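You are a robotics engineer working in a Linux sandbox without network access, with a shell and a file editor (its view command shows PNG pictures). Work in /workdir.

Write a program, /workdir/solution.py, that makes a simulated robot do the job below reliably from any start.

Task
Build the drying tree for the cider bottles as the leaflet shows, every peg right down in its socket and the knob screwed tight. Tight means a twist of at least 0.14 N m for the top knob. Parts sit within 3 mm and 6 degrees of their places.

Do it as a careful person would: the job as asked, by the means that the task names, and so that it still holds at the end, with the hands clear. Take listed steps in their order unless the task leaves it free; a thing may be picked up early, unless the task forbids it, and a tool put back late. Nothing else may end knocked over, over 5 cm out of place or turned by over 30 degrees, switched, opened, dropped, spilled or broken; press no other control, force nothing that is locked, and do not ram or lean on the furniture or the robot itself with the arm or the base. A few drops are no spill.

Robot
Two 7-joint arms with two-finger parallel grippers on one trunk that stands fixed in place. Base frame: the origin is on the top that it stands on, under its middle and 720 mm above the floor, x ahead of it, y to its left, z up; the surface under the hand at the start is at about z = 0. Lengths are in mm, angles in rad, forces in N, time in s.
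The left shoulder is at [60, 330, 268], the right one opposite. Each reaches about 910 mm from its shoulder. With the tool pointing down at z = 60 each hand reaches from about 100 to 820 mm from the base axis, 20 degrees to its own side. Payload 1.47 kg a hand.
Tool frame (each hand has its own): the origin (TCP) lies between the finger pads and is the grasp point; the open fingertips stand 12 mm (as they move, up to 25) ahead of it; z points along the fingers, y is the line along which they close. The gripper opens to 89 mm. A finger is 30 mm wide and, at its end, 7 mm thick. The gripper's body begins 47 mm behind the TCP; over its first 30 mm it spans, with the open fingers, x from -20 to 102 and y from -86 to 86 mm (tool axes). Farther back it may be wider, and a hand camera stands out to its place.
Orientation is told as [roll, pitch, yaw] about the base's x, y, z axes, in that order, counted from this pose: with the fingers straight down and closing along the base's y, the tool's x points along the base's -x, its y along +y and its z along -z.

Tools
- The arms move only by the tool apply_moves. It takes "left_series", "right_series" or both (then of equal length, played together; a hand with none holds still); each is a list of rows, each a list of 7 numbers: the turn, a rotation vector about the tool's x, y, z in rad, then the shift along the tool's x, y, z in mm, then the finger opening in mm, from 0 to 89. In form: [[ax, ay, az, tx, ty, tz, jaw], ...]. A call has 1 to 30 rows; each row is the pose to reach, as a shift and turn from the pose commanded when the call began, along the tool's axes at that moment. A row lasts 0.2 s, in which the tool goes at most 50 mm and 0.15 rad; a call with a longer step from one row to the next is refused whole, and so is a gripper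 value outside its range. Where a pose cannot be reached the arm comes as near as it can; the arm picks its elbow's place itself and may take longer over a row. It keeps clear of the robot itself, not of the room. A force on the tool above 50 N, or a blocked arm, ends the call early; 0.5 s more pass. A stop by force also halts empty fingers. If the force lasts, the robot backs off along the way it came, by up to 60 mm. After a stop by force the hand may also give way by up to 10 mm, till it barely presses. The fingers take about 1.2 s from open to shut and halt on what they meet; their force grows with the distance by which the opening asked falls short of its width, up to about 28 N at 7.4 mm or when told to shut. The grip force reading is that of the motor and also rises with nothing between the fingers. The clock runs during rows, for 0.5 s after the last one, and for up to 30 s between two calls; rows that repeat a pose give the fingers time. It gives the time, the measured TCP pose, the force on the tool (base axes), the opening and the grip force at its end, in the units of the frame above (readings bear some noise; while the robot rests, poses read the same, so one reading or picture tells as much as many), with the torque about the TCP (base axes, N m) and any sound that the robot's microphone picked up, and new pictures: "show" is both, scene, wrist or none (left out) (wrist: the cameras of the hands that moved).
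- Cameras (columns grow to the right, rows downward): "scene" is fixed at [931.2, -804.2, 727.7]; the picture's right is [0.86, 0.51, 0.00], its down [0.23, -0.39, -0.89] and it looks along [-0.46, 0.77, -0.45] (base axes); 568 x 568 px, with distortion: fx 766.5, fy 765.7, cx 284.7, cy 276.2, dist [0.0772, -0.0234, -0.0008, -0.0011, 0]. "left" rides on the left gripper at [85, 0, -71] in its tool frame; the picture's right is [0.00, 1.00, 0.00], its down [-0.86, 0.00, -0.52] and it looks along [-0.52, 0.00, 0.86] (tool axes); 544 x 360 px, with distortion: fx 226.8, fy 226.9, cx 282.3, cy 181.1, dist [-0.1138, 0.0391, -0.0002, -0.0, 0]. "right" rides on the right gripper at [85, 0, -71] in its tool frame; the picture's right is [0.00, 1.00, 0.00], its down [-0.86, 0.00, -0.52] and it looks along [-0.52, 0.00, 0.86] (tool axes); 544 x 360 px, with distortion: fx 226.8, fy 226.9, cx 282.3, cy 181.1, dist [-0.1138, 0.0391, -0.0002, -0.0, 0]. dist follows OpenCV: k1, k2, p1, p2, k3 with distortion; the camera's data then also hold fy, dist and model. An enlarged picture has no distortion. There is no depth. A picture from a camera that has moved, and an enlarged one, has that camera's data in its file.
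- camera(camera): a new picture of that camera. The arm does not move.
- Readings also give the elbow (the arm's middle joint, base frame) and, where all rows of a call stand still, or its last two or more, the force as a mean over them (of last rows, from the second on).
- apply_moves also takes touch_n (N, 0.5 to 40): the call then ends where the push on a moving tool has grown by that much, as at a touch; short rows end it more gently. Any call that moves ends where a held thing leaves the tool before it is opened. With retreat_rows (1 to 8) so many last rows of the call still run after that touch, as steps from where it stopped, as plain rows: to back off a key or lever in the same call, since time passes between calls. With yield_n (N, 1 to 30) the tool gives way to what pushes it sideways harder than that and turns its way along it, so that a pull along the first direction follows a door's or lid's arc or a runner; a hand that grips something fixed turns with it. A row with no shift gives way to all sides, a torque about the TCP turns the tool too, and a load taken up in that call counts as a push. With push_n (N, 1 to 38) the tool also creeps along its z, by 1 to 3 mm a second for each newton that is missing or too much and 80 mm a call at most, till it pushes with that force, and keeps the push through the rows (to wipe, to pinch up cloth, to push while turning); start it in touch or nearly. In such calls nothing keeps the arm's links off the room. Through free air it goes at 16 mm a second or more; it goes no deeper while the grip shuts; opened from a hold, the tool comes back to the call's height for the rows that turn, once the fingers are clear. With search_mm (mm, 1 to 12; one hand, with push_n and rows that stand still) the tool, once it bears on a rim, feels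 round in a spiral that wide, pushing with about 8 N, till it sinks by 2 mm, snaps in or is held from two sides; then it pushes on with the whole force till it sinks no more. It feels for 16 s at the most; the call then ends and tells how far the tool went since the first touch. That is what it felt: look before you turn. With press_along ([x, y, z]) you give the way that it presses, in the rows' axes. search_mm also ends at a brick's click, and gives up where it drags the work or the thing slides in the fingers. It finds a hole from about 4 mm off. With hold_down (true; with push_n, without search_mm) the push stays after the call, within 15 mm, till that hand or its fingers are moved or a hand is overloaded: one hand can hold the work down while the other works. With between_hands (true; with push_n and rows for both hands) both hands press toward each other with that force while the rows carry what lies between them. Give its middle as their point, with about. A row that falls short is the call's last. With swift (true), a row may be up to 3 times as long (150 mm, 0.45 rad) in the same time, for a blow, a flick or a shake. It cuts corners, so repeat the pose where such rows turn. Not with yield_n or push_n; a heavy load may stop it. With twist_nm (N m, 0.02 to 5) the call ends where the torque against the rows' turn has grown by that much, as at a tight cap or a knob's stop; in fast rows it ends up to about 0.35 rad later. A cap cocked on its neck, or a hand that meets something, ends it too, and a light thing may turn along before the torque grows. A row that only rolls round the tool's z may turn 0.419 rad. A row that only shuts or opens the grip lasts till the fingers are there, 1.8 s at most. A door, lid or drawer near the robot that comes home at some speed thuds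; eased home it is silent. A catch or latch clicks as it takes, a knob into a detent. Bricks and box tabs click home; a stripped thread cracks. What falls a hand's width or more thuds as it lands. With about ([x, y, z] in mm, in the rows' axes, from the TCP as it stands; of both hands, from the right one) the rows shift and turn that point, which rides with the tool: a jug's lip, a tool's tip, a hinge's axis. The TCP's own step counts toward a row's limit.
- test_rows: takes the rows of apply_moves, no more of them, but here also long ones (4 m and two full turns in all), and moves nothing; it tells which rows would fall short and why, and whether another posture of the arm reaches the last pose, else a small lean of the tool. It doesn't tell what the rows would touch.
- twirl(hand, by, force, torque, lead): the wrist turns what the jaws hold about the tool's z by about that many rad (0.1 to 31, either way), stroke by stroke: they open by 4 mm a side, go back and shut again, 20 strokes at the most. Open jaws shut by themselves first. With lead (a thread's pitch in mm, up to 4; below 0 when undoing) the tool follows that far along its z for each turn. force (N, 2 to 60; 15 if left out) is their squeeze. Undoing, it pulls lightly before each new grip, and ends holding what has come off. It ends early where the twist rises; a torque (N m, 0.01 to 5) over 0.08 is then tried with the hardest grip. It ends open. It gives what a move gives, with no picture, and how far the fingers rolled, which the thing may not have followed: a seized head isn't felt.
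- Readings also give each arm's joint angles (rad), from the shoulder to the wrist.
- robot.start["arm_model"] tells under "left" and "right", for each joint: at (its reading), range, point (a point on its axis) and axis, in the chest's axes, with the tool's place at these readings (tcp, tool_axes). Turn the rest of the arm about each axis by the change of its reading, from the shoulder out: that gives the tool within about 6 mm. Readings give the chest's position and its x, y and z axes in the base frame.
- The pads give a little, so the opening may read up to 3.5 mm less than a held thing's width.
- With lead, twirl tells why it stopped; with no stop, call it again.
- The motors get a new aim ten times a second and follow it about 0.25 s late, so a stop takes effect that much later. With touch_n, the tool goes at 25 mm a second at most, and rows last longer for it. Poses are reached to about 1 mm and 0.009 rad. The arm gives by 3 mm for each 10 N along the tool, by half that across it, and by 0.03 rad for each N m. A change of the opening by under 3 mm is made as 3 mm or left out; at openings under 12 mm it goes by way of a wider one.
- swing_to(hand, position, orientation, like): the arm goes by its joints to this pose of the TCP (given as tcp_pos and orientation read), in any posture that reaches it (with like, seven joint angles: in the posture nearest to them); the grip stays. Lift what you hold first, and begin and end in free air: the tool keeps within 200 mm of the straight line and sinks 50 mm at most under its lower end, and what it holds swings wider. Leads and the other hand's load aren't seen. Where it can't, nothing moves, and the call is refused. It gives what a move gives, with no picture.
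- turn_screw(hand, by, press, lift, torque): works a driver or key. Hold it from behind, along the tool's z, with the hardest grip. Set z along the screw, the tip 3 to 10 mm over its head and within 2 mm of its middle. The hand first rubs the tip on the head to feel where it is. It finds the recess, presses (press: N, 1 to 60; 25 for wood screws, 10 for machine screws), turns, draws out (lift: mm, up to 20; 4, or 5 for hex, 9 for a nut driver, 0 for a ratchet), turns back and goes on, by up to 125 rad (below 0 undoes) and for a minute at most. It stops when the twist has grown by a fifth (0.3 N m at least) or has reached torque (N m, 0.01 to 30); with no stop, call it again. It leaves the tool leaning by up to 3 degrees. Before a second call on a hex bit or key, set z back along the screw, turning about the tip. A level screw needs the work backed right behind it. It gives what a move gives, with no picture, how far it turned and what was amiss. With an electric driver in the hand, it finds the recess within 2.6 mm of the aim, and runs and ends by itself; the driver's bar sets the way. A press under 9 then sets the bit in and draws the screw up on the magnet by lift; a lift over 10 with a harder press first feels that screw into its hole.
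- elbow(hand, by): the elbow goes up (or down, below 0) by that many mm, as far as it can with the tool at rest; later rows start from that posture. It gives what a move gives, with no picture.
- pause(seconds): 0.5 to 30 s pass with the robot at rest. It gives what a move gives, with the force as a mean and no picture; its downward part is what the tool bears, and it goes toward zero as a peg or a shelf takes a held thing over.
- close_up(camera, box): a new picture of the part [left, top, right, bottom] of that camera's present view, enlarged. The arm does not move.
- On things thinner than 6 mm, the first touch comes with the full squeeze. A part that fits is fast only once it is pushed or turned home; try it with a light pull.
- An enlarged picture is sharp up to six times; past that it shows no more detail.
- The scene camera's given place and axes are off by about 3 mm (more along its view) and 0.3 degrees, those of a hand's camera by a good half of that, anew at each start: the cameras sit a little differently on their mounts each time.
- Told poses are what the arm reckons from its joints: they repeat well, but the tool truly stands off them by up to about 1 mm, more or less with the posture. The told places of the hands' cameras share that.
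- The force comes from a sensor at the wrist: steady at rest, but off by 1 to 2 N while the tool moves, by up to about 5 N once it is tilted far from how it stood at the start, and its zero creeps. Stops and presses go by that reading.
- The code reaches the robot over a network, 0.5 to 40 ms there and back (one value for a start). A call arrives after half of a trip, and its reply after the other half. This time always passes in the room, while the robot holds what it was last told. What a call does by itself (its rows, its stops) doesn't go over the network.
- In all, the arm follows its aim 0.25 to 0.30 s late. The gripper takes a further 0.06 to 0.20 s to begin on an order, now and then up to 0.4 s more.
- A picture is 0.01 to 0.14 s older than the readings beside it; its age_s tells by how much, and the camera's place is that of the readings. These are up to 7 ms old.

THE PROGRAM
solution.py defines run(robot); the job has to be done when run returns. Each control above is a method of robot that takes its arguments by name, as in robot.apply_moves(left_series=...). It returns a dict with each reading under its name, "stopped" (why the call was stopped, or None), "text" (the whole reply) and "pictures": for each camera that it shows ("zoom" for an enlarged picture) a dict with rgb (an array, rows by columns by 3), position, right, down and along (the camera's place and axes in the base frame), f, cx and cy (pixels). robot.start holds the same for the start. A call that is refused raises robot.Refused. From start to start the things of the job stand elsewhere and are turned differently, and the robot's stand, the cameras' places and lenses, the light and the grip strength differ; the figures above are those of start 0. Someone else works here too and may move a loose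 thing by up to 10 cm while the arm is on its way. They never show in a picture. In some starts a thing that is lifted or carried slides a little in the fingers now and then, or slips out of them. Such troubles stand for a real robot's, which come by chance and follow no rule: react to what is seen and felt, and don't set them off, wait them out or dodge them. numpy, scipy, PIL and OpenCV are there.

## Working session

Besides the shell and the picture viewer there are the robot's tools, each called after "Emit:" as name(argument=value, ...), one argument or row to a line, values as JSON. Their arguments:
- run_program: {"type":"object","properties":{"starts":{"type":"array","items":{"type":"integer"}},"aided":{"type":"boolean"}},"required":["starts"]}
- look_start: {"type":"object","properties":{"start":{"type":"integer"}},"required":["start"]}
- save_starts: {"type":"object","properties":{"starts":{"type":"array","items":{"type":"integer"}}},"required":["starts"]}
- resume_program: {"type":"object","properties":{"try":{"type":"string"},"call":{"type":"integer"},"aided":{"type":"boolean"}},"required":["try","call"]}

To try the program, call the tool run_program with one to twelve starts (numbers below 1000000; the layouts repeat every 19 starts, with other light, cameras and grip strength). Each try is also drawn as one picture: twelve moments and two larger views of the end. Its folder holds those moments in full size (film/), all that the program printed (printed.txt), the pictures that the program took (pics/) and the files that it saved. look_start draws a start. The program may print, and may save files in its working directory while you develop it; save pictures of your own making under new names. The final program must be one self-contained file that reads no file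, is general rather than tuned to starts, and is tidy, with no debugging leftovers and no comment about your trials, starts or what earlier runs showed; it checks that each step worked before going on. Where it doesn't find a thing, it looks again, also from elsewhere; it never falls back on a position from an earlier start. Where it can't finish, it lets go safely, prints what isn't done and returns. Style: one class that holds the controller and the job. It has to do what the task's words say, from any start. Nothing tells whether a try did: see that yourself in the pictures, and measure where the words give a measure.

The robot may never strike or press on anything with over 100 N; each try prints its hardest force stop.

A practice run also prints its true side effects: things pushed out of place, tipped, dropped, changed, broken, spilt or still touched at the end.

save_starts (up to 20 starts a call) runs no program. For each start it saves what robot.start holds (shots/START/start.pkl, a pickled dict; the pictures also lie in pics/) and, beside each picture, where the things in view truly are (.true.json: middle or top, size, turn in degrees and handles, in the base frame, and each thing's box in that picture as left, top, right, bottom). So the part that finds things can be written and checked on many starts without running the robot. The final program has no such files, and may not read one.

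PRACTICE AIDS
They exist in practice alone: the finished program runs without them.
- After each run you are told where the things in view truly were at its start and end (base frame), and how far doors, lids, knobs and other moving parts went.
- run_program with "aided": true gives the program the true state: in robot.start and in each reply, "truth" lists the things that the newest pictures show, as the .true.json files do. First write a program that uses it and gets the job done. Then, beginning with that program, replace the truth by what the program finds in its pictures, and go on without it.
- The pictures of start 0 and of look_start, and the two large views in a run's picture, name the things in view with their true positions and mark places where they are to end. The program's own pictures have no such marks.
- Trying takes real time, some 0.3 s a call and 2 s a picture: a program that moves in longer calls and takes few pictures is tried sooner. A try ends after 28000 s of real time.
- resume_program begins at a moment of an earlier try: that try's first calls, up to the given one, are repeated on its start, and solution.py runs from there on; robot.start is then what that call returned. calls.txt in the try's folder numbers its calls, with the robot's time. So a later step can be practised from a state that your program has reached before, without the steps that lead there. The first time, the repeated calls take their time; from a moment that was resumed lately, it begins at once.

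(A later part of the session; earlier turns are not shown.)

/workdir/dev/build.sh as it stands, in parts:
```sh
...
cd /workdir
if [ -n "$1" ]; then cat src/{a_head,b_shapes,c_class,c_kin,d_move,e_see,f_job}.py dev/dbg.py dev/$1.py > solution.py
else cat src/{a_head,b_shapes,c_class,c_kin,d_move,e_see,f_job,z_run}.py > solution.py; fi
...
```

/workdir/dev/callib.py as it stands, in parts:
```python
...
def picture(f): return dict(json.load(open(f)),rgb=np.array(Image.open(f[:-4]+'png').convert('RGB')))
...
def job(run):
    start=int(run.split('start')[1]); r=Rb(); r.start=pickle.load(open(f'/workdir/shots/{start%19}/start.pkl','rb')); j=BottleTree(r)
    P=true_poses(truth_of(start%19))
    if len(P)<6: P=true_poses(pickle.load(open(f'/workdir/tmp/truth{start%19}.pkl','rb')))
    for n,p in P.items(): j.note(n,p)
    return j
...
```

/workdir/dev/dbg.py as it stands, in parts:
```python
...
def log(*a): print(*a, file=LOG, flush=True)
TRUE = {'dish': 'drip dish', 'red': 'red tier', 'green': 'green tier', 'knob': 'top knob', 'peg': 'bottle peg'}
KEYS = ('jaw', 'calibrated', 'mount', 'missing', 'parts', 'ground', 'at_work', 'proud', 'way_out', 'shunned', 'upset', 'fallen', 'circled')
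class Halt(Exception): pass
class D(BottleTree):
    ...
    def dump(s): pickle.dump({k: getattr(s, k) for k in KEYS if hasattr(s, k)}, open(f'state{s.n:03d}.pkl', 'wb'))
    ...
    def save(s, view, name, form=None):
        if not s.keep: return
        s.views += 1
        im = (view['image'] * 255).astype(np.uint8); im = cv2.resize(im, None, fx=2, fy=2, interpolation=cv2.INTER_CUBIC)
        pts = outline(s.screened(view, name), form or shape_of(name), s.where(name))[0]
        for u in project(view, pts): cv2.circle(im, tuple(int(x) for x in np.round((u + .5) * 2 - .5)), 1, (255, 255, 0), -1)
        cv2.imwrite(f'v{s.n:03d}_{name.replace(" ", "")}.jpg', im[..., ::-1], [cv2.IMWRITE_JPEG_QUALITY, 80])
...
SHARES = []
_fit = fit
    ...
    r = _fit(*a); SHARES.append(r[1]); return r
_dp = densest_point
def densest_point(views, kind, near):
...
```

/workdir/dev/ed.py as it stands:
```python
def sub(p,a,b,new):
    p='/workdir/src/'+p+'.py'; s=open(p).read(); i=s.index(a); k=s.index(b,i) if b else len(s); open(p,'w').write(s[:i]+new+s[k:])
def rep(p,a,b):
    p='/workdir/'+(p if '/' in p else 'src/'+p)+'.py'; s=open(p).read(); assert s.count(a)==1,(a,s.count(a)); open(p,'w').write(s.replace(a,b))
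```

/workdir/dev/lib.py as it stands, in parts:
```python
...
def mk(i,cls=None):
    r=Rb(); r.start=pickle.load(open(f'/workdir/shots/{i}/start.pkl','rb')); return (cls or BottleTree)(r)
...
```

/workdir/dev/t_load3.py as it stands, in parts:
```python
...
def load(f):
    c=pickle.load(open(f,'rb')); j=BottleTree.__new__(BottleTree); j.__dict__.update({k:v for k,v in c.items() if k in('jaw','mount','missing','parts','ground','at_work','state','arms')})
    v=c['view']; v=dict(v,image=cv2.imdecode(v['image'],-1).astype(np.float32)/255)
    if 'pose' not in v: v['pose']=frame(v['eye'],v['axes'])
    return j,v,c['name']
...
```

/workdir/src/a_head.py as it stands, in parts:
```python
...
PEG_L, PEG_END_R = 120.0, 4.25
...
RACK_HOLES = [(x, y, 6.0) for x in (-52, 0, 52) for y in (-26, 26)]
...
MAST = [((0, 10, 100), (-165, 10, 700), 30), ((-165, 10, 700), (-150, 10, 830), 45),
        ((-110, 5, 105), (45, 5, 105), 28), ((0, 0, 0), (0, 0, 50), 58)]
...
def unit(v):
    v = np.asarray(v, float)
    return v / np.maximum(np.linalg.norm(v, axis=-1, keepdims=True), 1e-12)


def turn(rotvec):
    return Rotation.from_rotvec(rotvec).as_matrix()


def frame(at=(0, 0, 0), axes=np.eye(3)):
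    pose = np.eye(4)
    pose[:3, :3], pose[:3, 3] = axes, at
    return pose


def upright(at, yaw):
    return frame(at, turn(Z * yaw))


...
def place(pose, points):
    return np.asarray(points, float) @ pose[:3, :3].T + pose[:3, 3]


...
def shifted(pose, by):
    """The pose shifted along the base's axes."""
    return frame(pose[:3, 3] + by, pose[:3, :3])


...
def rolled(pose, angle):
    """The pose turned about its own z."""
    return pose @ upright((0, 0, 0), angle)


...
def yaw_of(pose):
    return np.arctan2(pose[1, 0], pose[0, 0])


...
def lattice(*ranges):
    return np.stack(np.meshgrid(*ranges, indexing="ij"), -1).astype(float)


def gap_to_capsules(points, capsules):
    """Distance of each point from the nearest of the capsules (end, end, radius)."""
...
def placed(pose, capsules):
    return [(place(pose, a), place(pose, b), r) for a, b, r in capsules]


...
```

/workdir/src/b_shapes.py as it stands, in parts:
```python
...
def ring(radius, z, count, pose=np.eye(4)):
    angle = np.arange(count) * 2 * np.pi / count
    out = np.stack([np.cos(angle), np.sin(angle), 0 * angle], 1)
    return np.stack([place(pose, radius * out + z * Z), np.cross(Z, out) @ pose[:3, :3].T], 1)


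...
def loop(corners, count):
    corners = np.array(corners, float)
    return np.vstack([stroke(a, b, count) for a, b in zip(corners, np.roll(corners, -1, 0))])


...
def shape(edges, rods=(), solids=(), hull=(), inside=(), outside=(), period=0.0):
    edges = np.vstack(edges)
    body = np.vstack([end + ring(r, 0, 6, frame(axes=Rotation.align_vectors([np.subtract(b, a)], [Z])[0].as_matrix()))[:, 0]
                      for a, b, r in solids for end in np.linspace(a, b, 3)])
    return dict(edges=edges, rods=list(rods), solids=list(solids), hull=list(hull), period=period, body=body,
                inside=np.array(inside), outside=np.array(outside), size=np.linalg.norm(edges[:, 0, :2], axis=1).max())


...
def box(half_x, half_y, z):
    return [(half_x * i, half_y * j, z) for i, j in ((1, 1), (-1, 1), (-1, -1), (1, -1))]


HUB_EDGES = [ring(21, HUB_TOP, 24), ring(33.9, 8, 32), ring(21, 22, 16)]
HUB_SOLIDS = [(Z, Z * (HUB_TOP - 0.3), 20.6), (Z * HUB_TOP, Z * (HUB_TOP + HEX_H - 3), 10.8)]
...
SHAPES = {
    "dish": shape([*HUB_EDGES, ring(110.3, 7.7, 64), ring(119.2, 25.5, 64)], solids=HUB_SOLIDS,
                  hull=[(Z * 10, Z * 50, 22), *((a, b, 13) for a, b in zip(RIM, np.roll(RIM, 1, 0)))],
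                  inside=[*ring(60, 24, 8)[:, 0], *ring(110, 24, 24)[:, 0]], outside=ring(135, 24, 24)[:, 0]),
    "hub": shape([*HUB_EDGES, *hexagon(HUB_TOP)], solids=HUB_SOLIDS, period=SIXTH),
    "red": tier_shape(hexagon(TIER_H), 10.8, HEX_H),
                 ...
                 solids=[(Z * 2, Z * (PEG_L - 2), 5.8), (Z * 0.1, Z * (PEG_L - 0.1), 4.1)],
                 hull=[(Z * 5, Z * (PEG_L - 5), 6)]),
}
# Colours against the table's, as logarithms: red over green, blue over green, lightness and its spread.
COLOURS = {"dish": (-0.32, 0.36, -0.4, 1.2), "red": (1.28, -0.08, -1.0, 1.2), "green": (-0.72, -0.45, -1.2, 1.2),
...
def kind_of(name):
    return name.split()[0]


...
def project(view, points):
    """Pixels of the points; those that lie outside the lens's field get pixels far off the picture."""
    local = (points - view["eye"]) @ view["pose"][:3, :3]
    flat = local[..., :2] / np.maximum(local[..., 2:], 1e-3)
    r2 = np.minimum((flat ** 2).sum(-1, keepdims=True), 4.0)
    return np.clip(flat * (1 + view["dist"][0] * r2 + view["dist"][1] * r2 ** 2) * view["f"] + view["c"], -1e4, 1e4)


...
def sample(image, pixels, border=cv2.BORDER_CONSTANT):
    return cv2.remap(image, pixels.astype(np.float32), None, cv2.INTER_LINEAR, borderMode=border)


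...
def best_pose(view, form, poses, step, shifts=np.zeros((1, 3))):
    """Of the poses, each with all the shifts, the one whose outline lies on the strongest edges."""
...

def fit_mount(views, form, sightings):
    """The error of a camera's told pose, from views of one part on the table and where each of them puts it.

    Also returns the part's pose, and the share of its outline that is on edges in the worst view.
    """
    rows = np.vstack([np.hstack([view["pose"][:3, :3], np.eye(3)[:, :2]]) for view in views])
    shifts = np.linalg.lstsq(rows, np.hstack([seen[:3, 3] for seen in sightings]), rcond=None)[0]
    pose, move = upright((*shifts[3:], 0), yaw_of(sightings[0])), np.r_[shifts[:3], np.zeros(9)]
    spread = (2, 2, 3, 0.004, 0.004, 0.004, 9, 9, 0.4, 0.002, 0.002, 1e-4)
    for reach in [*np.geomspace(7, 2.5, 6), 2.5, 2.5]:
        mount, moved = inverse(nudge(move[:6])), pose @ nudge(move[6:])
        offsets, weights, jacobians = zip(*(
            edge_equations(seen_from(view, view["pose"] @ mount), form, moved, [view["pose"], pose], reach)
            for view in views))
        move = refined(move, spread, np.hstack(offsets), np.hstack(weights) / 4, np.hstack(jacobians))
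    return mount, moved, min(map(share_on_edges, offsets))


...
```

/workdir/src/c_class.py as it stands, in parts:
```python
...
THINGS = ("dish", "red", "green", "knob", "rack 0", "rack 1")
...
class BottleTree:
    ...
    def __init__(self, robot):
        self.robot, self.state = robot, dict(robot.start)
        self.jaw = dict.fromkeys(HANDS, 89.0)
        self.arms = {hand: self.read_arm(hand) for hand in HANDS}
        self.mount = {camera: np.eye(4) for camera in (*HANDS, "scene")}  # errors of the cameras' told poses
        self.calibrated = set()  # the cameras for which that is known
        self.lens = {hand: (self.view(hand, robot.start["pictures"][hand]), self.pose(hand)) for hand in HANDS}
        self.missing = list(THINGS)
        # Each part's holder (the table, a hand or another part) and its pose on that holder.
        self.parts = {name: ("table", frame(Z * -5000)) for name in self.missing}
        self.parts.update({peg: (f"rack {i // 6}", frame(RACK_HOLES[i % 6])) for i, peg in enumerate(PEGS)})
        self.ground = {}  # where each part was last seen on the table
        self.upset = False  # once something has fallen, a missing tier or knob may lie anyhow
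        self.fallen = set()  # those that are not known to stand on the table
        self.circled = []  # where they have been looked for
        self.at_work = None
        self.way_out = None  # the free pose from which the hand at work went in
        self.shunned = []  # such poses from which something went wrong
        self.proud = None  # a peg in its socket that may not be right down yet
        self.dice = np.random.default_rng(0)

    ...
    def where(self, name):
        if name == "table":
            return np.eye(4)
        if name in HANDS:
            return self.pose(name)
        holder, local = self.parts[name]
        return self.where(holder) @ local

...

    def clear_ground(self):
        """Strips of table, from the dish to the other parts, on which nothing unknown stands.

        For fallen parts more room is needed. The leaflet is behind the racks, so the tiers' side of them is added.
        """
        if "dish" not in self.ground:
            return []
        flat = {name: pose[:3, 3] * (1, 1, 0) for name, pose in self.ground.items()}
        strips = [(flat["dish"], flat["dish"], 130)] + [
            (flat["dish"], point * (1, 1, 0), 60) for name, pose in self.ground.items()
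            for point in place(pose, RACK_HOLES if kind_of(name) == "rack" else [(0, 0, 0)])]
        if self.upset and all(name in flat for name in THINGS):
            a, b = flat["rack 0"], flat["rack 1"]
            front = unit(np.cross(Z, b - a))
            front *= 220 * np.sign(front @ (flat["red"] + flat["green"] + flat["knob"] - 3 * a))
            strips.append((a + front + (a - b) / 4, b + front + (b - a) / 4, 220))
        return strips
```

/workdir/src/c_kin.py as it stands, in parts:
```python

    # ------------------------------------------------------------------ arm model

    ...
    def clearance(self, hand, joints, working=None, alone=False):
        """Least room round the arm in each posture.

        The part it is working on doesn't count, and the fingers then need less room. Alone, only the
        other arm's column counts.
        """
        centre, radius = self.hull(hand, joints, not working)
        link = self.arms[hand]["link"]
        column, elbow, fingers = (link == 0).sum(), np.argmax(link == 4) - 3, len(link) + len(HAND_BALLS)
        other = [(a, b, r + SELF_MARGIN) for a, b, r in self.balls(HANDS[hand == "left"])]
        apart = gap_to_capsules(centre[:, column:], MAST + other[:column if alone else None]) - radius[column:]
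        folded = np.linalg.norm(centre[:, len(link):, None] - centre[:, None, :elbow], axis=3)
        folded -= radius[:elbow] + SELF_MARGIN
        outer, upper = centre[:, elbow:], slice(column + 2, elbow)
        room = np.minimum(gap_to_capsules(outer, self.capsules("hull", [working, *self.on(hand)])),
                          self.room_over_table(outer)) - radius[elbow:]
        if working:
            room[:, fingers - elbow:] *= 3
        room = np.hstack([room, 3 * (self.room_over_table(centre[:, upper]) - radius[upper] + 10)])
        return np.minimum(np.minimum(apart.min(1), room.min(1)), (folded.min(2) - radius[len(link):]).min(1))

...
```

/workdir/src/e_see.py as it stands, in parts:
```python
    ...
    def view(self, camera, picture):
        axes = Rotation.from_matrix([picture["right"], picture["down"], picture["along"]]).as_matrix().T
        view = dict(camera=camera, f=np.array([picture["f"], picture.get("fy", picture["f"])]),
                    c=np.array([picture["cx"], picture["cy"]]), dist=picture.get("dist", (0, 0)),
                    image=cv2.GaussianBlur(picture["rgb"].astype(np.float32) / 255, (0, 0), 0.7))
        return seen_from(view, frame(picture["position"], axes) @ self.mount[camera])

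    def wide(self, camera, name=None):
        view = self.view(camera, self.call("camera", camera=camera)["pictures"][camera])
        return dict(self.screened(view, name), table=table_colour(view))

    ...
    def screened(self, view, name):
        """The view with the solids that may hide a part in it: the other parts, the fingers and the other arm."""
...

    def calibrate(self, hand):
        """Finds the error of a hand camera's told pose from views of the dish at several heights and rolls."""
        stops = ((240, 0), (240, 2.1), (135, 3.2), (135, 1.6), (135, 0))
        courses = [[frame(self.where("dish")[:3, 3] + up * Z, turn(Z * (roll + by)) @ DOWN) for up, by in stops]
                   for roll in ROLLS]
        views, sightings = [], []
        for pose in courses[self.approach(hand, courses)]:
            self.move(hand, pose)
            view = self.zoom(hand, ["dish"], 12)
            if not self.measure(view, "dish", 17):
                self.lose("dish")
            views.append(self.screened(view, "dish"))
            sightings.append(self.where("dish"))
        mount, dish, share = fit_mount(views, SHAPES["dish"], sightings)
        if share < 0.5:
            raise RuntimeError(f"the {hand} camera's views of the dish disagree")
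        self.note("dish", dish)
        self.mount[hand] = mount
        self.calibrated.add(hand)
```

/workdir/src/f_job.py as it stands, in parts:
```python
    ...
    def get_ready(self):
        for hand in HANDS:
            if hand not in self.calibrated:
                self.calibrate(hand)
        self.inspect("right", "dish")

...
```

View /workdir/tmp/m.png

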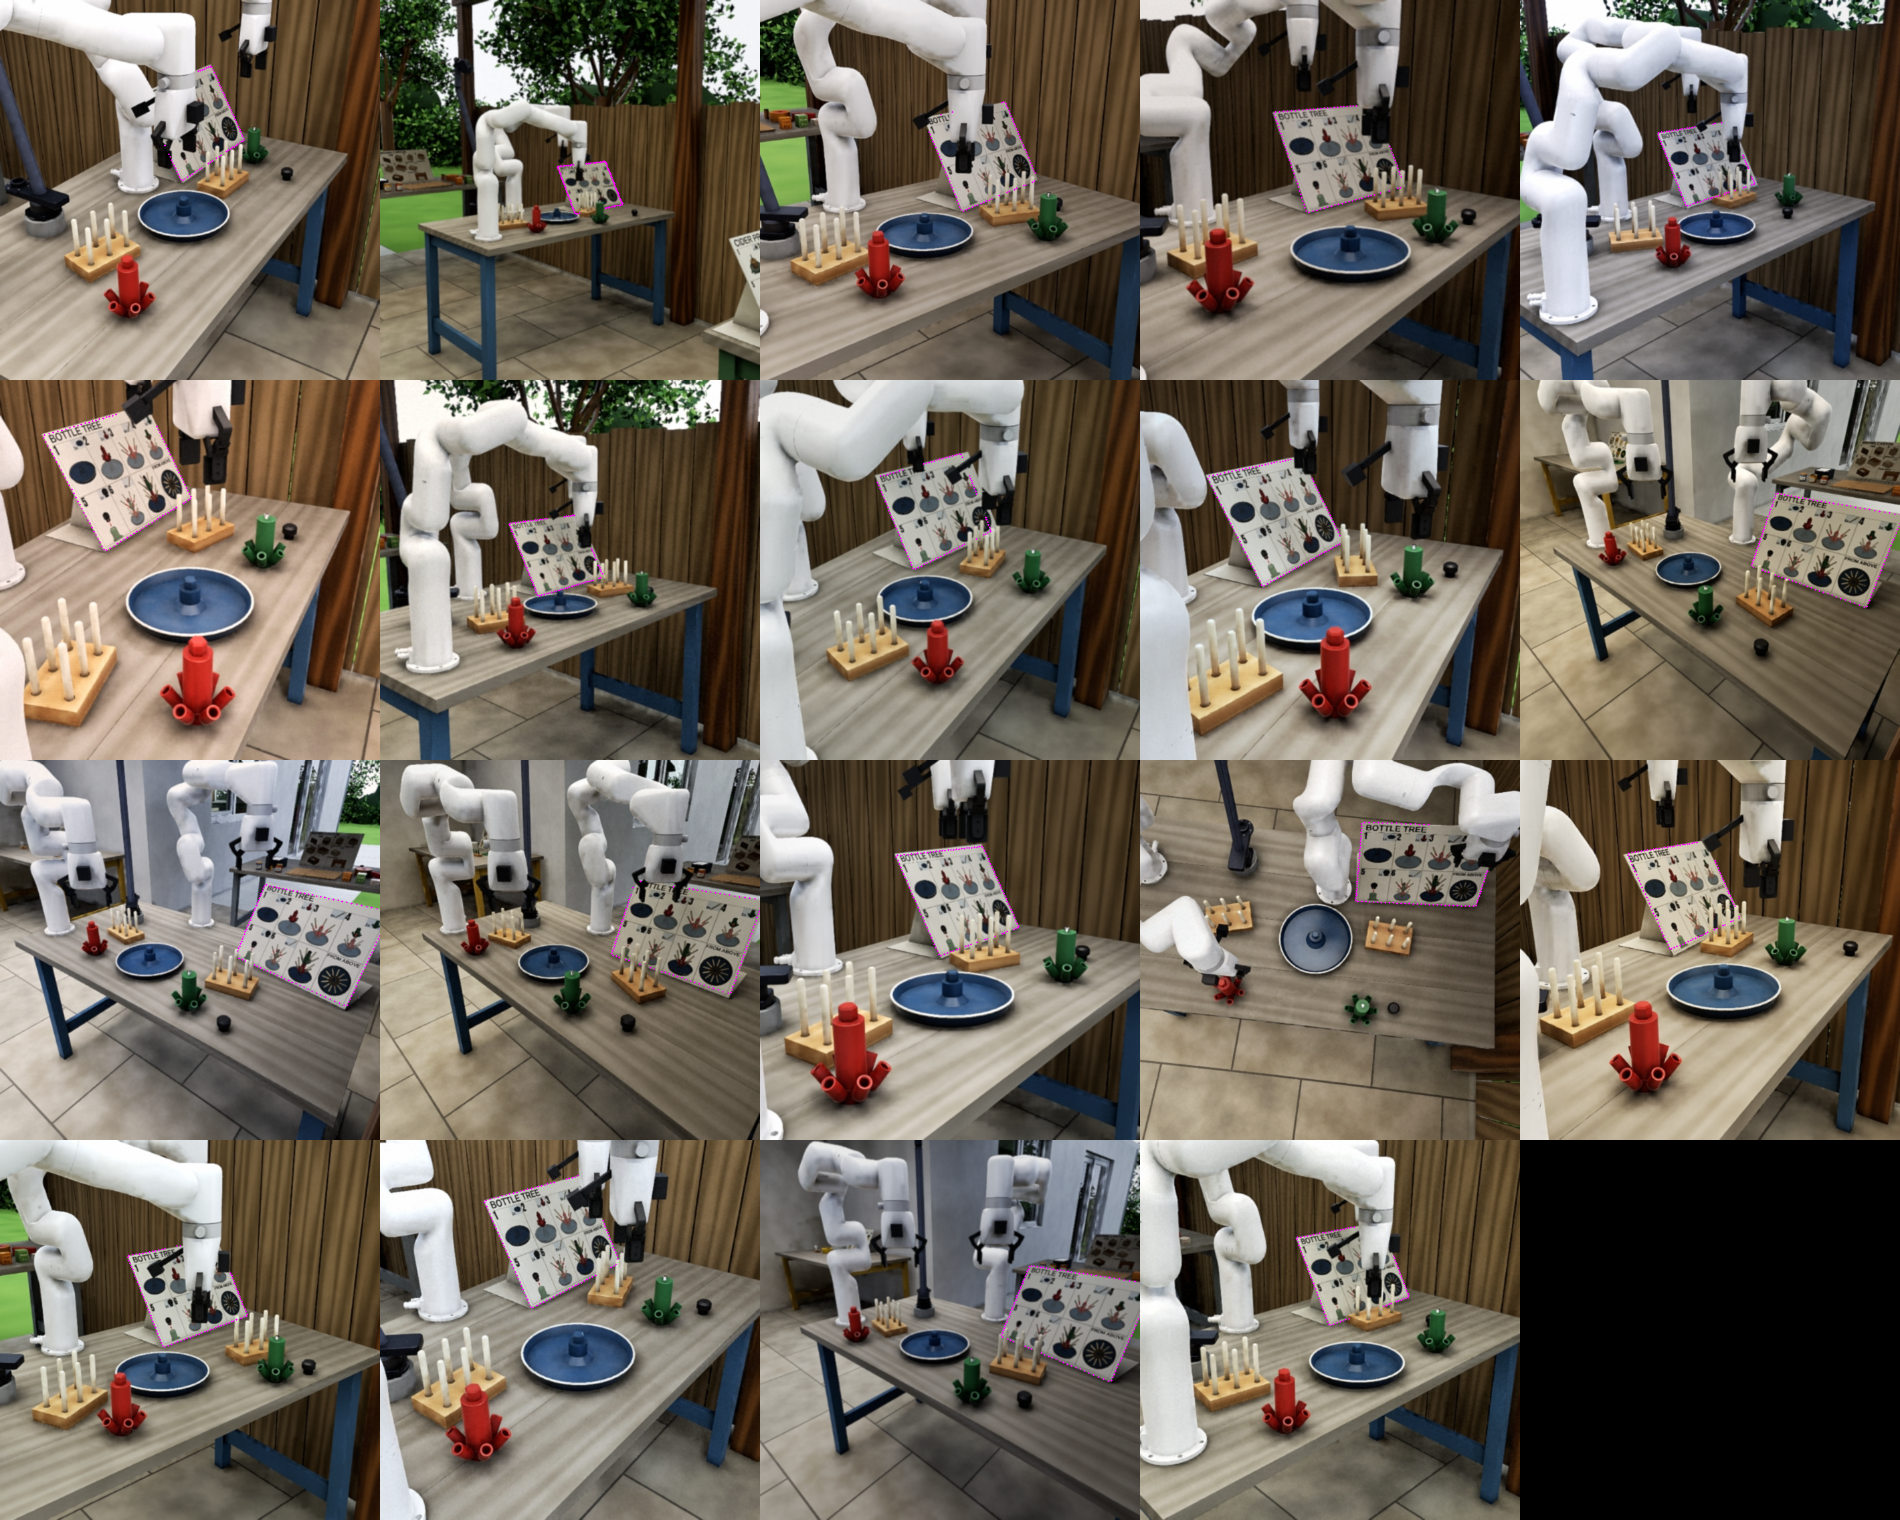

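```bash
cd /workdir && exec 2>&1; cat > dev/t_leaf2.py <<'EOF'
exec(open('/workdir/dev/lib.py').read())
from PIL import Image
L=pickle.load(open('tmp/leaf.pkl','rb')); ims=[]
for i in (13,16,18,9,8,5):
    j=mk(i); v=j.view('scene',j.robot.start['pictures']['scene']); LEAN=np.radians(30)
    u,w=np.meshgrid(np.arange(-240,240,.8),np.arange(335,-25,-.8))
    pts=np.stack([-w*np.sin(LEAN),u,w*np.cos(LEAN)+1],-1)
    im=(sample(v['image'],project(v,place(L[i],pts)))*255).astype(np.uint8)
    cv2.rectangle(im,(int(30/.8),int(35/.8)),(int(450/.8),int(335/.8)),(255,0,255),1); ims.append(im)
Image.fromarray(np.vstack([np.hstack(ims[:3]),np.hstack(ims[3:])])).save('tmp/m.png')
EOF
OMP_NUM_THREADS=1 python dev/t_leaf2.py
```

```text
(no output)
```

View /workdir/tmp/m.png

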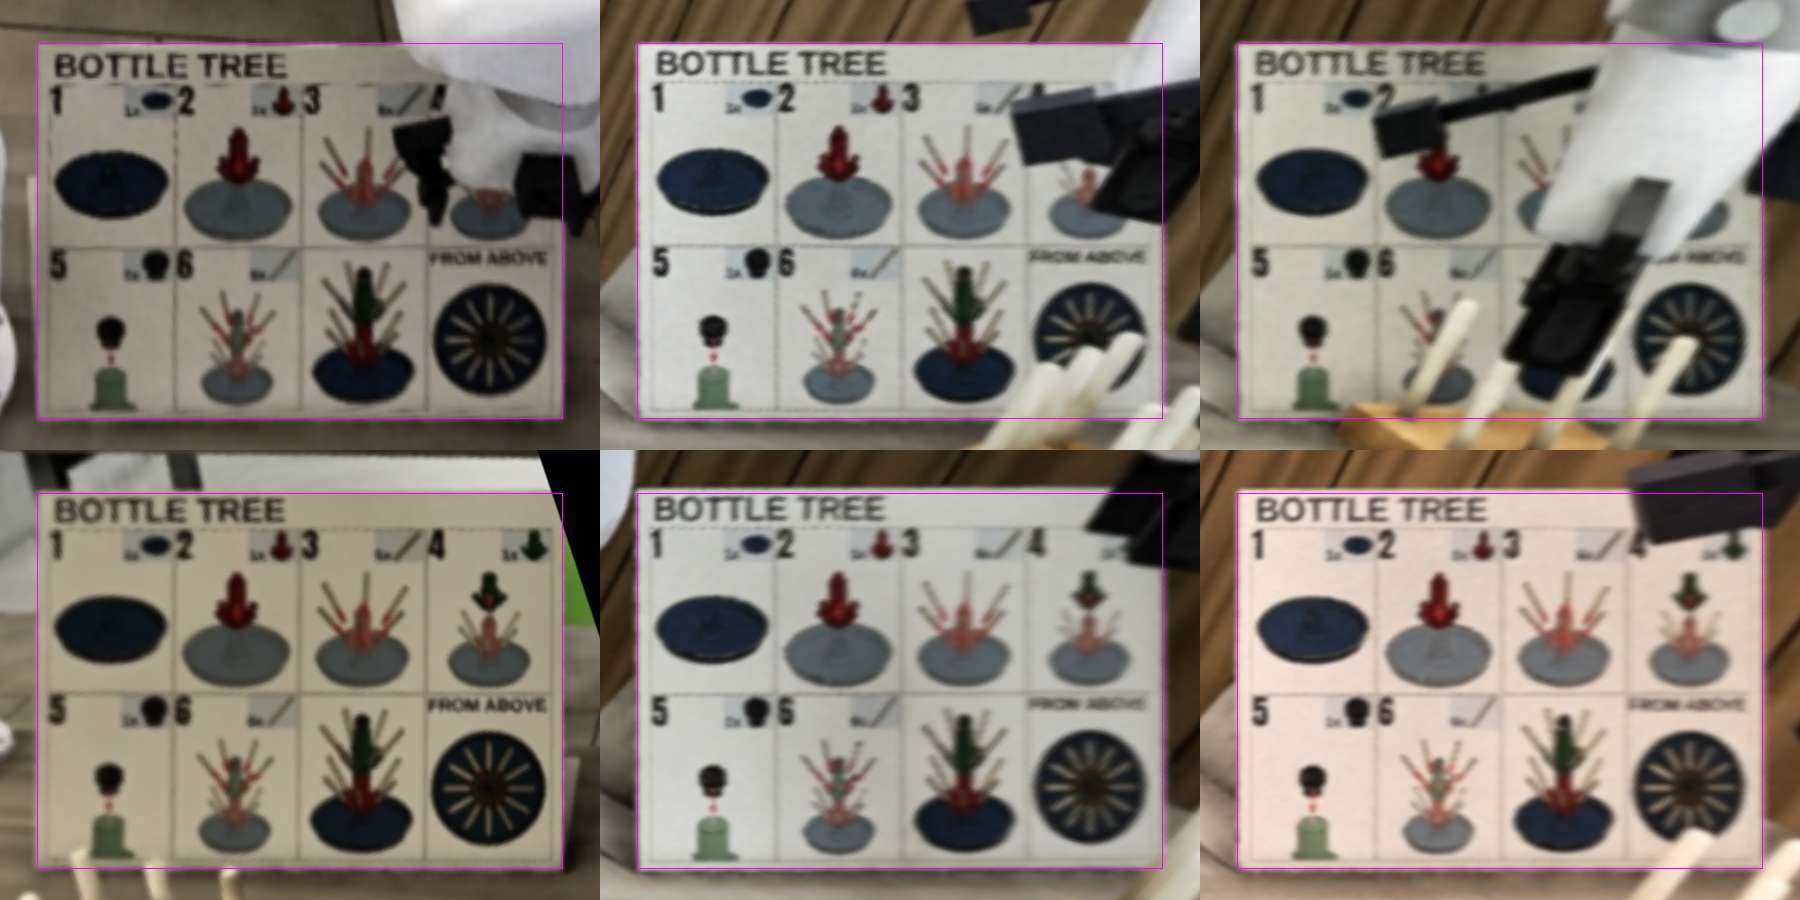

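```bash
cd /workdir && exec 2>&1; cp -r src old/src_032; python - <<'EOF'
exec(open('dev/ed.py').read())
rep('b_shapes','''HUB_EDGES = [''','''def leaflet_shape():
    """The sheet on its stand, with the ovals of its drawings (across, up, half width, half height)."""
    sheet = frame(axes=turn(Y * -np.pi / 6) @ np.array([Y, Z, X]).T)
    ovals = [(-150, 190, 45, 27), (-49, 171, 43, 26), (51, 168, 37, 23), (152, 167, 33, 21), (-49, 30, 28, 18),
             (51, 37, 41, 25), (152, 64, 45, 45)]
    rims = [np.array(box(210, 151, 0)) + 151 * Y] + [ring(1, 0, 16)[:, 0] * (a, b, 0) + (u, v, 0) for u, v, a, b in ovals]
    bars = placed(sheet, [((-210, up, -9), (210, up, -9), 8) for up in np.linspace(0, 302, 8)])
    return shape([loop(place(sheet, rim), 28 if len(rim) == 4 else 1) for rim in rims], solids=bars,
                 hull=[(a, b, 25) for a, b, _ in bars])


HUB_EDGES = [''')
rep('b_shapes','''                 hull=[(Z * 5, Z * (PEG_L - 5), 6)]),
''','''                 hull=[(Z * 5, Z * (PEG_L - 5), 6)]),
    "leaflet": leaflet_shape(),
''')
rep('b_shapes','''def fit_mount(''','''def fit_leaflet(view, bench):
    """Pose of the leaflet, which stands behind the bench's y axis and faces along its x, or None."""
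    form, shifts = SHAPES["leaflet"], lattice(np.arange(-150, 151, 10), np.arange(-70, 71, 10), (0,)).reshape(-1, 3)
    poses = [bench @ upright((-190, y, 0), yaw) for y in range(-450, 451, 150) for yaw in np.linspace(-0.45, 0.45, 19)]
    pose = best_pose(view, form, poses, 10.0, shifts @ bench[:3, :3].T)
    pose, share = fit([view], form, pose, pose, (10, 10, 2, 0.002, 0.005, 0.05), 8.0)
    return pose if share > 0.5 else None


def fit_mount(''')
sub('c_class','    def clear_ground(self)','    # ------------------------------------------------------------------ arm model','''    def bench(self):
        """A pose between the racks, with its x across their line, toward the side where the tiers stood."""
        a, b, *tiers = (self.ground[name][:3, 3] * (1, 1, 0) for name in ("rack 0", "rack 1", "red", "green"))
        front = np.cross(Z, b - a)
        front *= np.sign(front @ (sum(tiers) - 2 * a))
        return upright((a + b) / 2, np.arctan2(front[1], front[0]))

    def clear_ground(self):
        """Strips of table, from the dish to the other parts, on which nothing unknown stands.

        For fallen parts more room is needed, so the bench's front, away from the leaflet, is then added.
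        """
        if "dish" not in self.ground:
            return []
        dish = self.ground["dish"][:3, 3] * (1, 1, 0)
        strips = [(dish, dish, 130)] + [
            (dish, point * (1, 1, 0), 60) for name, pose in self.ground.items()
            for point in place(pose, RACK_HOLES if kind_of(name) == "rack" else [(0, 0, 0)])]
        if self.upset and all(name in self.ground for name in THINGS):
            strips += placed(self.bench(), [((220, -390, 0), (220, 390, 0), 220)])
        return strips

''')
rep('c_class','''        self.upset = False ''','''        self.leaflet = []  # its hull, once it has been seen
        self.upset = False ''')
rep('c_kin','''        apart = gap_to_capsules(centre[:, column:], MAST + other[:column if alone else None]) - radius[column:]
''','''        fixed = MAST + self.leaflet + other[:column if alone else None]
        apart = gap_to_capsules(centre[:, column:], fixed) - radius[column:]
''')
rep('e_see','''    def calibrate(self, hand):''','''    def find_leaflet(self):
        """Looks for the leaflet with the scene camera; the arms' shoulders have to keep clear of it."""
        pose = None if self.leaflet else fit_leaflet(self.wide("scene"), self.bench())
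        if pose is not None:
            self.leaflet = placed(pose, SHAPES["leaflet"]["hull"])

    def calibrate(self, hand):''')
rep('f_job','''            if hand not in self.calibrated:
                self.calibrate(hand)
''','''            self.find_leaflet()
            if hand not in self.calibrated:
                self.calibrate(hand)
        self.find_leaflet()
''')
rep('dev/dbg',"KEYS = ('jaw', 'calibrated',","KEYS = ('jaw', 'leaflet', 'calibrated',")
rep('dev/dbg',"_dp = densest_point","""_fl = fit_leaflet
def fit_leaflet(view, bench):
    p = _fl(view, bench); log('  leaflet share %.2f' % SHARES[-1], None if p is None else (p[:3, 3], np.degrees(yaw_of(p)))); return p
_dp = densest_point""")
EOF
cat > dev/t_leaf3.py <<'EOF'
exec(open('/workdir/dev/callib.py').read())
SH=[]; _fit=fit
def fit(*a):
    r=_fit(*a); SH.append(r[:2]); return r
R={}
for f in sorted(glob.glob('runs/0[23]*/pics/000_scene.json'))+[f'shots/{i}/pics/000_scene.json' for i in range(19)]:
    start=int(re.search(r'(?:start|shots/)(\d+)',f)[1])
    if (start,) in R or start%2!=int(sys.argv[1]) or f.startswith(('runs/031','runs/032')): continue
    R[start,]=1; j=job(f'start{start}'); j.ground={n:j.where(n) for n in THINGS}
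    v=j.screened(j.view('scene',picture(f)),None); t0=time.time(); fit_leaflet(v,j.bench()); p,share=SH[-1]
    print('%02d'%(start%19),start,'%.2f'%share,p[:2,3].round(),'%.0f'%np.degrees(yaw_of(p)),'%.1fs'%(time.time()-t0),flush=True)
    if start<19: pickle.dump(p,open(f'tmp/leaf{start}.pkl','wb'))
EOF
export OMP_NUM_THREADS=1; python dev/t_leaf3.py 0 > tmp/l0.txt & python dev/t_leaf3.py 1 > tmp/l1.txt; wait; sort tmp/l0.txt tmp/l1.txt | awk '{k=$1; $1=""; a[k]=a[k] " |" $0} END{for(k in a) print k a[k]}' | sort
```

```text
Traceback (most recent call last):
  File "<stdin>", line 28, in <module>
  File "<string>", line 2, in sub
ValueError: substring not found
Traceback (most recent call last):
  File "/workdir/dev/t_leaf3.py", line 10, in <module>
    v=j.screened(j.view('scene',picture(f)),None); t0=time.time(); fit_leaflet(v,j.bench()); p,share=SH[-1]
                                                                                 ^^^^^^^
AttributeError: 'BottleTree' object has no attribute 'bench'. Did you mean: 'fetch'?
Traceback (most recent call last):
  File "/workdir/dev/t_leaf3.py", line 10, in <module>
    v=j.screened(j.view('scene',picture(f)),None); t0=time.time(); fit_leaflet(v,j.bench()); p,share=SH[-1]
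                                                                                 ^^^^^^^
AttributeError: 'BottleTree' object has no attribute 'bench'. Did you mean: 'fetch'?
```

```bash
cd /workdir && exec 2>&1; python - <<'EOF'
exec(open('dev/ed.py').read())
sub('c_class','    def clear_ground(self)',None,'''    def bench(self):
        """A pose between the racks, with its x across their line, toward the side where the tiers stood."""
        a, b, *tiers = (self.ground[name][:3, 3] * (1, 1, 0) for name in ("rack 0", "rack 1", "red", "green"))
        front = np.cross(Z, b - a)
        front *= np.sign(front @ (sum(tiers) - 2 * a))
        return upright((a + b) / 2, np.arctan2(front[1], front[0]))

    def clear_ground(self):
        """Strips of table, from the dish to the other parts, on which nothing unknown stands.

        For fallen parts more room is needed, so the bench's front, away from the leaflet, is then added.
        """
        if "dish" not in self.ground:
            return []
        dish = self.ground["dish"][:3, 3] * (1, 1, 0)
        strips = [(dish, dish, 130)] + [
            (dish, point * (1, 1, 0), 60) for name, pose in self.ground.items()
            for point in place(pose, RACK_HOLES if kind_of(name) == "rack" else [(0, 0, 0)])]
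        if self.upset and all(name in self.ground for name in THINGS):
            strips += placed(self.bench(), [((220, -390, 0), (220, 390, 0), 220)])
        return strips
''')
rep('c_class','''        self.upset = False ''','''        self.leaflet = []  # its hull, once it has been seen
        self.upset = False ''')
rep('c_kin','''        apart = gap_to_capsules(centre[:, column:], MAST + other[:column if alone else None]) - radius[column:]
''','''        fixed = MAST + self.leaflet + other[:column if alone else None]
        apart = gap_to_capsules(centre[:, column:], fixed) - radius[column:]
''')
rep('e_see','''    def calibrate(self, hand):''','''    def find_leaflet(self):
        """Looks for the leaflet with the scene camera; the arms' shoulders have to keep clear of it."""
        pose = None if self.leaflet else fit_leaflet(self.wide("scene"), self.bench())
        if pose is not None:
            self.leaflet = placed(pose, SHAPES["leaflet"]["hull"])

    def calibrate(self, hand):''')
rep('f_job','''            if hand not in self.calibrated:
                self.calibrate(hand)
''','''            self.find_leaflet()
            if hand not in self.calibrated:
                self.calibrate(hand)
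        self.find_leaflet()
''')
rep('dev/dbg',"KEYS = ('jaw', 'calibrated',","KEYS = ('jaw', 'leaflet', 'calibrated',")
rep('dev/dbg',"_dp = densest_point","""_fl = fit_leaflet
def fit_leaflet(view, bench):
    p = _fl(view, bench); log('  leaflet share %.2f' % SHARES[-1], None if p is None else (p[:3, 3], np.degrees(yaw_of(p)))); return p
_dp = densest_point""")
EOF
export OMP_NUM_THREADS=1; python dev/t_leaf3.py 0 > tmp/l0.txt & python dev/t_leaf3.py 1 > tmp/l1.txt; wait; sort tmp/l0.txt tmp/l1.txt | awk '{k=$1; $1=""; $NF=""; a[k]=a[k] "|" $0} END{for(k in a) print k a[k]}' | sort | tr -s ' '; tail -1 tmp/l0.txt
```

```text
00| 0 0.78 [172. 643.] -2 | 133 0.95 [174. 618.] -2 | 19 0.94 [178. 610.] -1 
01| 1 0.92 [571. 391.] -42 | 134 0.95 [574. 493.] -45 | 20 0.84 [574. 488.] -44 
02| 135 0.95 [542. 497.] -35 | 2 0.88 [522. 489.] -34 | 21 0.83 [537. 496.] -35 
03| 136 0.92 [518. 472.] -53 | 22 0.81 [527. 499.] -54 | 3 0.94 [522. 474.] -54 
04| 137 0.92 [456. 554.] -45 | 23 0.76 [462. 584.] -46 | 4 0.95 [455. 564.] -45 
05| 100 0.94 [470. 510.] -50 | 119 0.83 [447. 498.] -50 | 24 0.93 [464. 494.] -50 | 5 0.96 [467. 502.] -50 
06| 101 0.79 [469. 493.] -46 | 120 0.94 [465. 464.] -45 | 25 0.92 [470. 462.] -45 | 6 0.93 [458. 464.] -44 
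07| 102 0.82 [563. 504.] -55 | 121 0.93 [585. 504.] -57 | 26 0.94 [575. 508.] -56 | 7 0.73 [587. 535.] -57 
08| 103 0.92 [426. 462.] -47 | 122 0.95 [433. 463.] -47 | 27 0.96 [430. 459.] -47 | 8 0.95 [434. 463.] -47 
09| 104 0.96 [463. 501.] -43 | 123 0.97 [460. 492.] -42 | 28 0.97 [468. 492.] -42 | 9 0.92 [463. 495.] -41 
10| 10 0.87 [585. 517.] -57 | 105 0.92 [591. 515.] -57 | 124 0.90 [591. 516.] -58 | 29 0.95 [587. 517.] -57 
11| 11 0.88 [438. 509.] -41 | 144 0.93 [448. 524.] -42 | 30 0.73 [446. 557.] -44 
12| 12 0.85 [510. 548.] -43 | 145 0.92 [512. 529.] -43 | 31 0.81 [505. 545.] -43 
13| 13 0.95 [ 86. 611.] 4 | 146 0.93 [ 71. 638.] 3 | 32 0.94 [ 88. 619.] 4 
14| 109 0.94 [482. 578.] -43 | 128 0.94 [477. 578.] -43 | 14 0.78 [492. 623.] -45 | 33 0.96 [489. 578.] -43 
15| 110 0.87 [493. 526.] -39 | 129 0.91 [489. 530.] -39 | 15 0.94 [489. 516.] -39 | 34 0.95 [503. 522.] -39 
16| 149 0.89 [445. 476.] -46 | 16 0.96 [438. 463.] -45 | 35 0.92 [445. 471.] -46 
17| 150 0.94 [456. 423.] -55 | 17 0.94 [454. 428.] -55 | 36 0.96 [456. 424.] -56 
18| 151 0.80 [491. 495.] -44 | 18 0.95 [489. 494.] -44 
18 18 0.95 [489. 494.] -44 1.6s
```

```bash
cd /workdir && exec 2>&1; python - <<'EOF'
exec(open('dev/ed.py').read())
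rep('b_shapes','''    pose, share = fit([view], form, pose, pose, (10, 10, 2, 0.002, 0.005, 0.05), 8.0)
    return pose if share > 0.5 else None
''','''    ray = unit(place(pose, Z * 130) - view["eye"])
    starts = [rolled(shifted(pose, ray * mm), yaw) for mm in range(-60, 61, 30) for yaw in (-0.03, 0, 0.03)]
    pose, share = max((fit([view], form, start, start, (10, 10, 4, 0.003, 0.003, 0.05), 8.0) for start in starts),
                      key=lambda found: found[1])
    return pose if share > 0.6 else None
''')
rep('dev/dbg',"'  leaflet share %.2f' % SHARES[-1]","'  leaflet share %.2f' % max(SHARES[-15:])")
rep('dev/t_leaf3',"p,share=SH[-1]","p,share=max(SH[-15:],key=lambda r:r[1])")
rep('dev/t_leaf3',"p[:2,3].round()","p[:3,3].round()")
EOF
export OMP_NUM_THREADS=1; python dev/t_leaf3.py 0 > tmp/l0.txt & python dev/t_leaf3.py 1 > tmp/l1.txt; wait; sort tmp/l0.txt tmp/l1.txt | awk '{k=$1; $1=""; $NF=""; a[k]=a[k] "|" $0} END{for(k in a) print k a[k]}' | sort | tr -s ' '; tail -1 tmp/l0.txt
```

```text
00| 0 0.90 [186. 619. 12.] -2 | 133 0.95 [180. 611. 6.] -1 | 19 0.95 [171. 619. -5.] -2 
01| 1 0.96 [569. 425. -6.] -43 | 134 0.94 [574. 488. 5.] -44 | 20 0.87 [572. 477. 6.] -44 
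02| 135 0.95 [542. 506. -1.] -35 | 2 0.89 [522. 491. -2.] -35 | 21 0.84 [537. 492. 3.] -35 
03| 136 0.93 [519. 470. 3.] -53 | 22 0.93 [521. 471. 9.] -53 | 3 0.95 [522. 476. 4.] -54 
04| 137 0.92 [456. 547. 7.] -45 | 23 0.90 [457. 545. 15.] -45 | 4 0.96 [455. 556. 6.] -45 
05| 100 0.94 [470. 515. -0.] -51 | 119 0.93 [461. 494. 12.] -49 | 24 0.93 [467. 493. 6.] -50 | 5 0.96 [467. 501. 4.] -50 
06| 101 0.94 [464. 460. 16.] -44 | 120 0.95 [464. 456. 10.] -44 | 25 0.94 [469. 457. 11.] -44 | 6 0.95 [458. 462. 3.] -44 
07| 102 0.93 [570. 498. 12.] -55 | 121 0.94 [580. 471. 14.] -56 | 26 0.93 [575. 507. 5.] -56 | 7 0.93 [580. 501. 17.] -56 
08| 103 0.92 [429. 461. 4.] -47 | 122 0.96 [433. 465. -1.] -47 | 27 0.97 [430. 459. 1.] -47 | 8 0.96 [434. 459. 7.] -47 
09| 104 0.96 [464. 497. 4.] -42 | 123 0.97 [459. 485. 8.] -42 | 28 0.98 [468. 489. 8.] -42 | 9 0.94 [466. 493. 7.] -42 
10| 10 0.92 [588. 515. 10.] -57 | 105 0.92 [591. 515. 1.] -57 | 124 0.91 [592. 515. -0.] -58 | 29 0.94 [590. 515. 6.] -57 
11| 11 0.91 [443. 506. 13.] -41 | 144 0.95 [445. 508. 9.] -42 | 30 0.87 [446. 514. 15.] -42 
12| 12 0.96 [509. 528. 9.] -42 | 145 0.92 [512. 527. 4.] -42 | 31 0.93 [506. 523. 12.] -42 
13| 13 0.95 [ 87. 611. 4.] 4 | 146 0.95 [ 73. 635. 3.] 3 | 32 0.94 [ 88. 619. 3.] 4 
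14| 109 0.95 [482. 583. -4.] -43 | 128 0.95 [477. 576. 2.] -43 | 14 0.97 [485. 578. 13.] -43 | 33 0.96 [489. 582. 1.] -43 
15| 110 0.87 [493. 521. 6.] -39 | 129 0.91 [489. 528. 3.] -39 | 15 0.96 [488. 527. -7.] -39 | 34 0.95 [502. 516. 9.] -39 
16| 149 0.93 [446. 470. 9.] -46 | 16 0.96 [437. 461. 2.] -45 | 35 0.93 [445. 467. 5.] -45 
17| 150 0.96 [461. 421. 1.] -56 | 17 0.94 [455. 427. 6.] -56 | 36 0.96 [455. 422. -2.] -56 
18| 151 0.80 [491. 485. 5.] -43 | 18 0.96 [488. 494. -0.] -44 
18 18 0.96 [488. 494.  -0.] -44 2.0s
```

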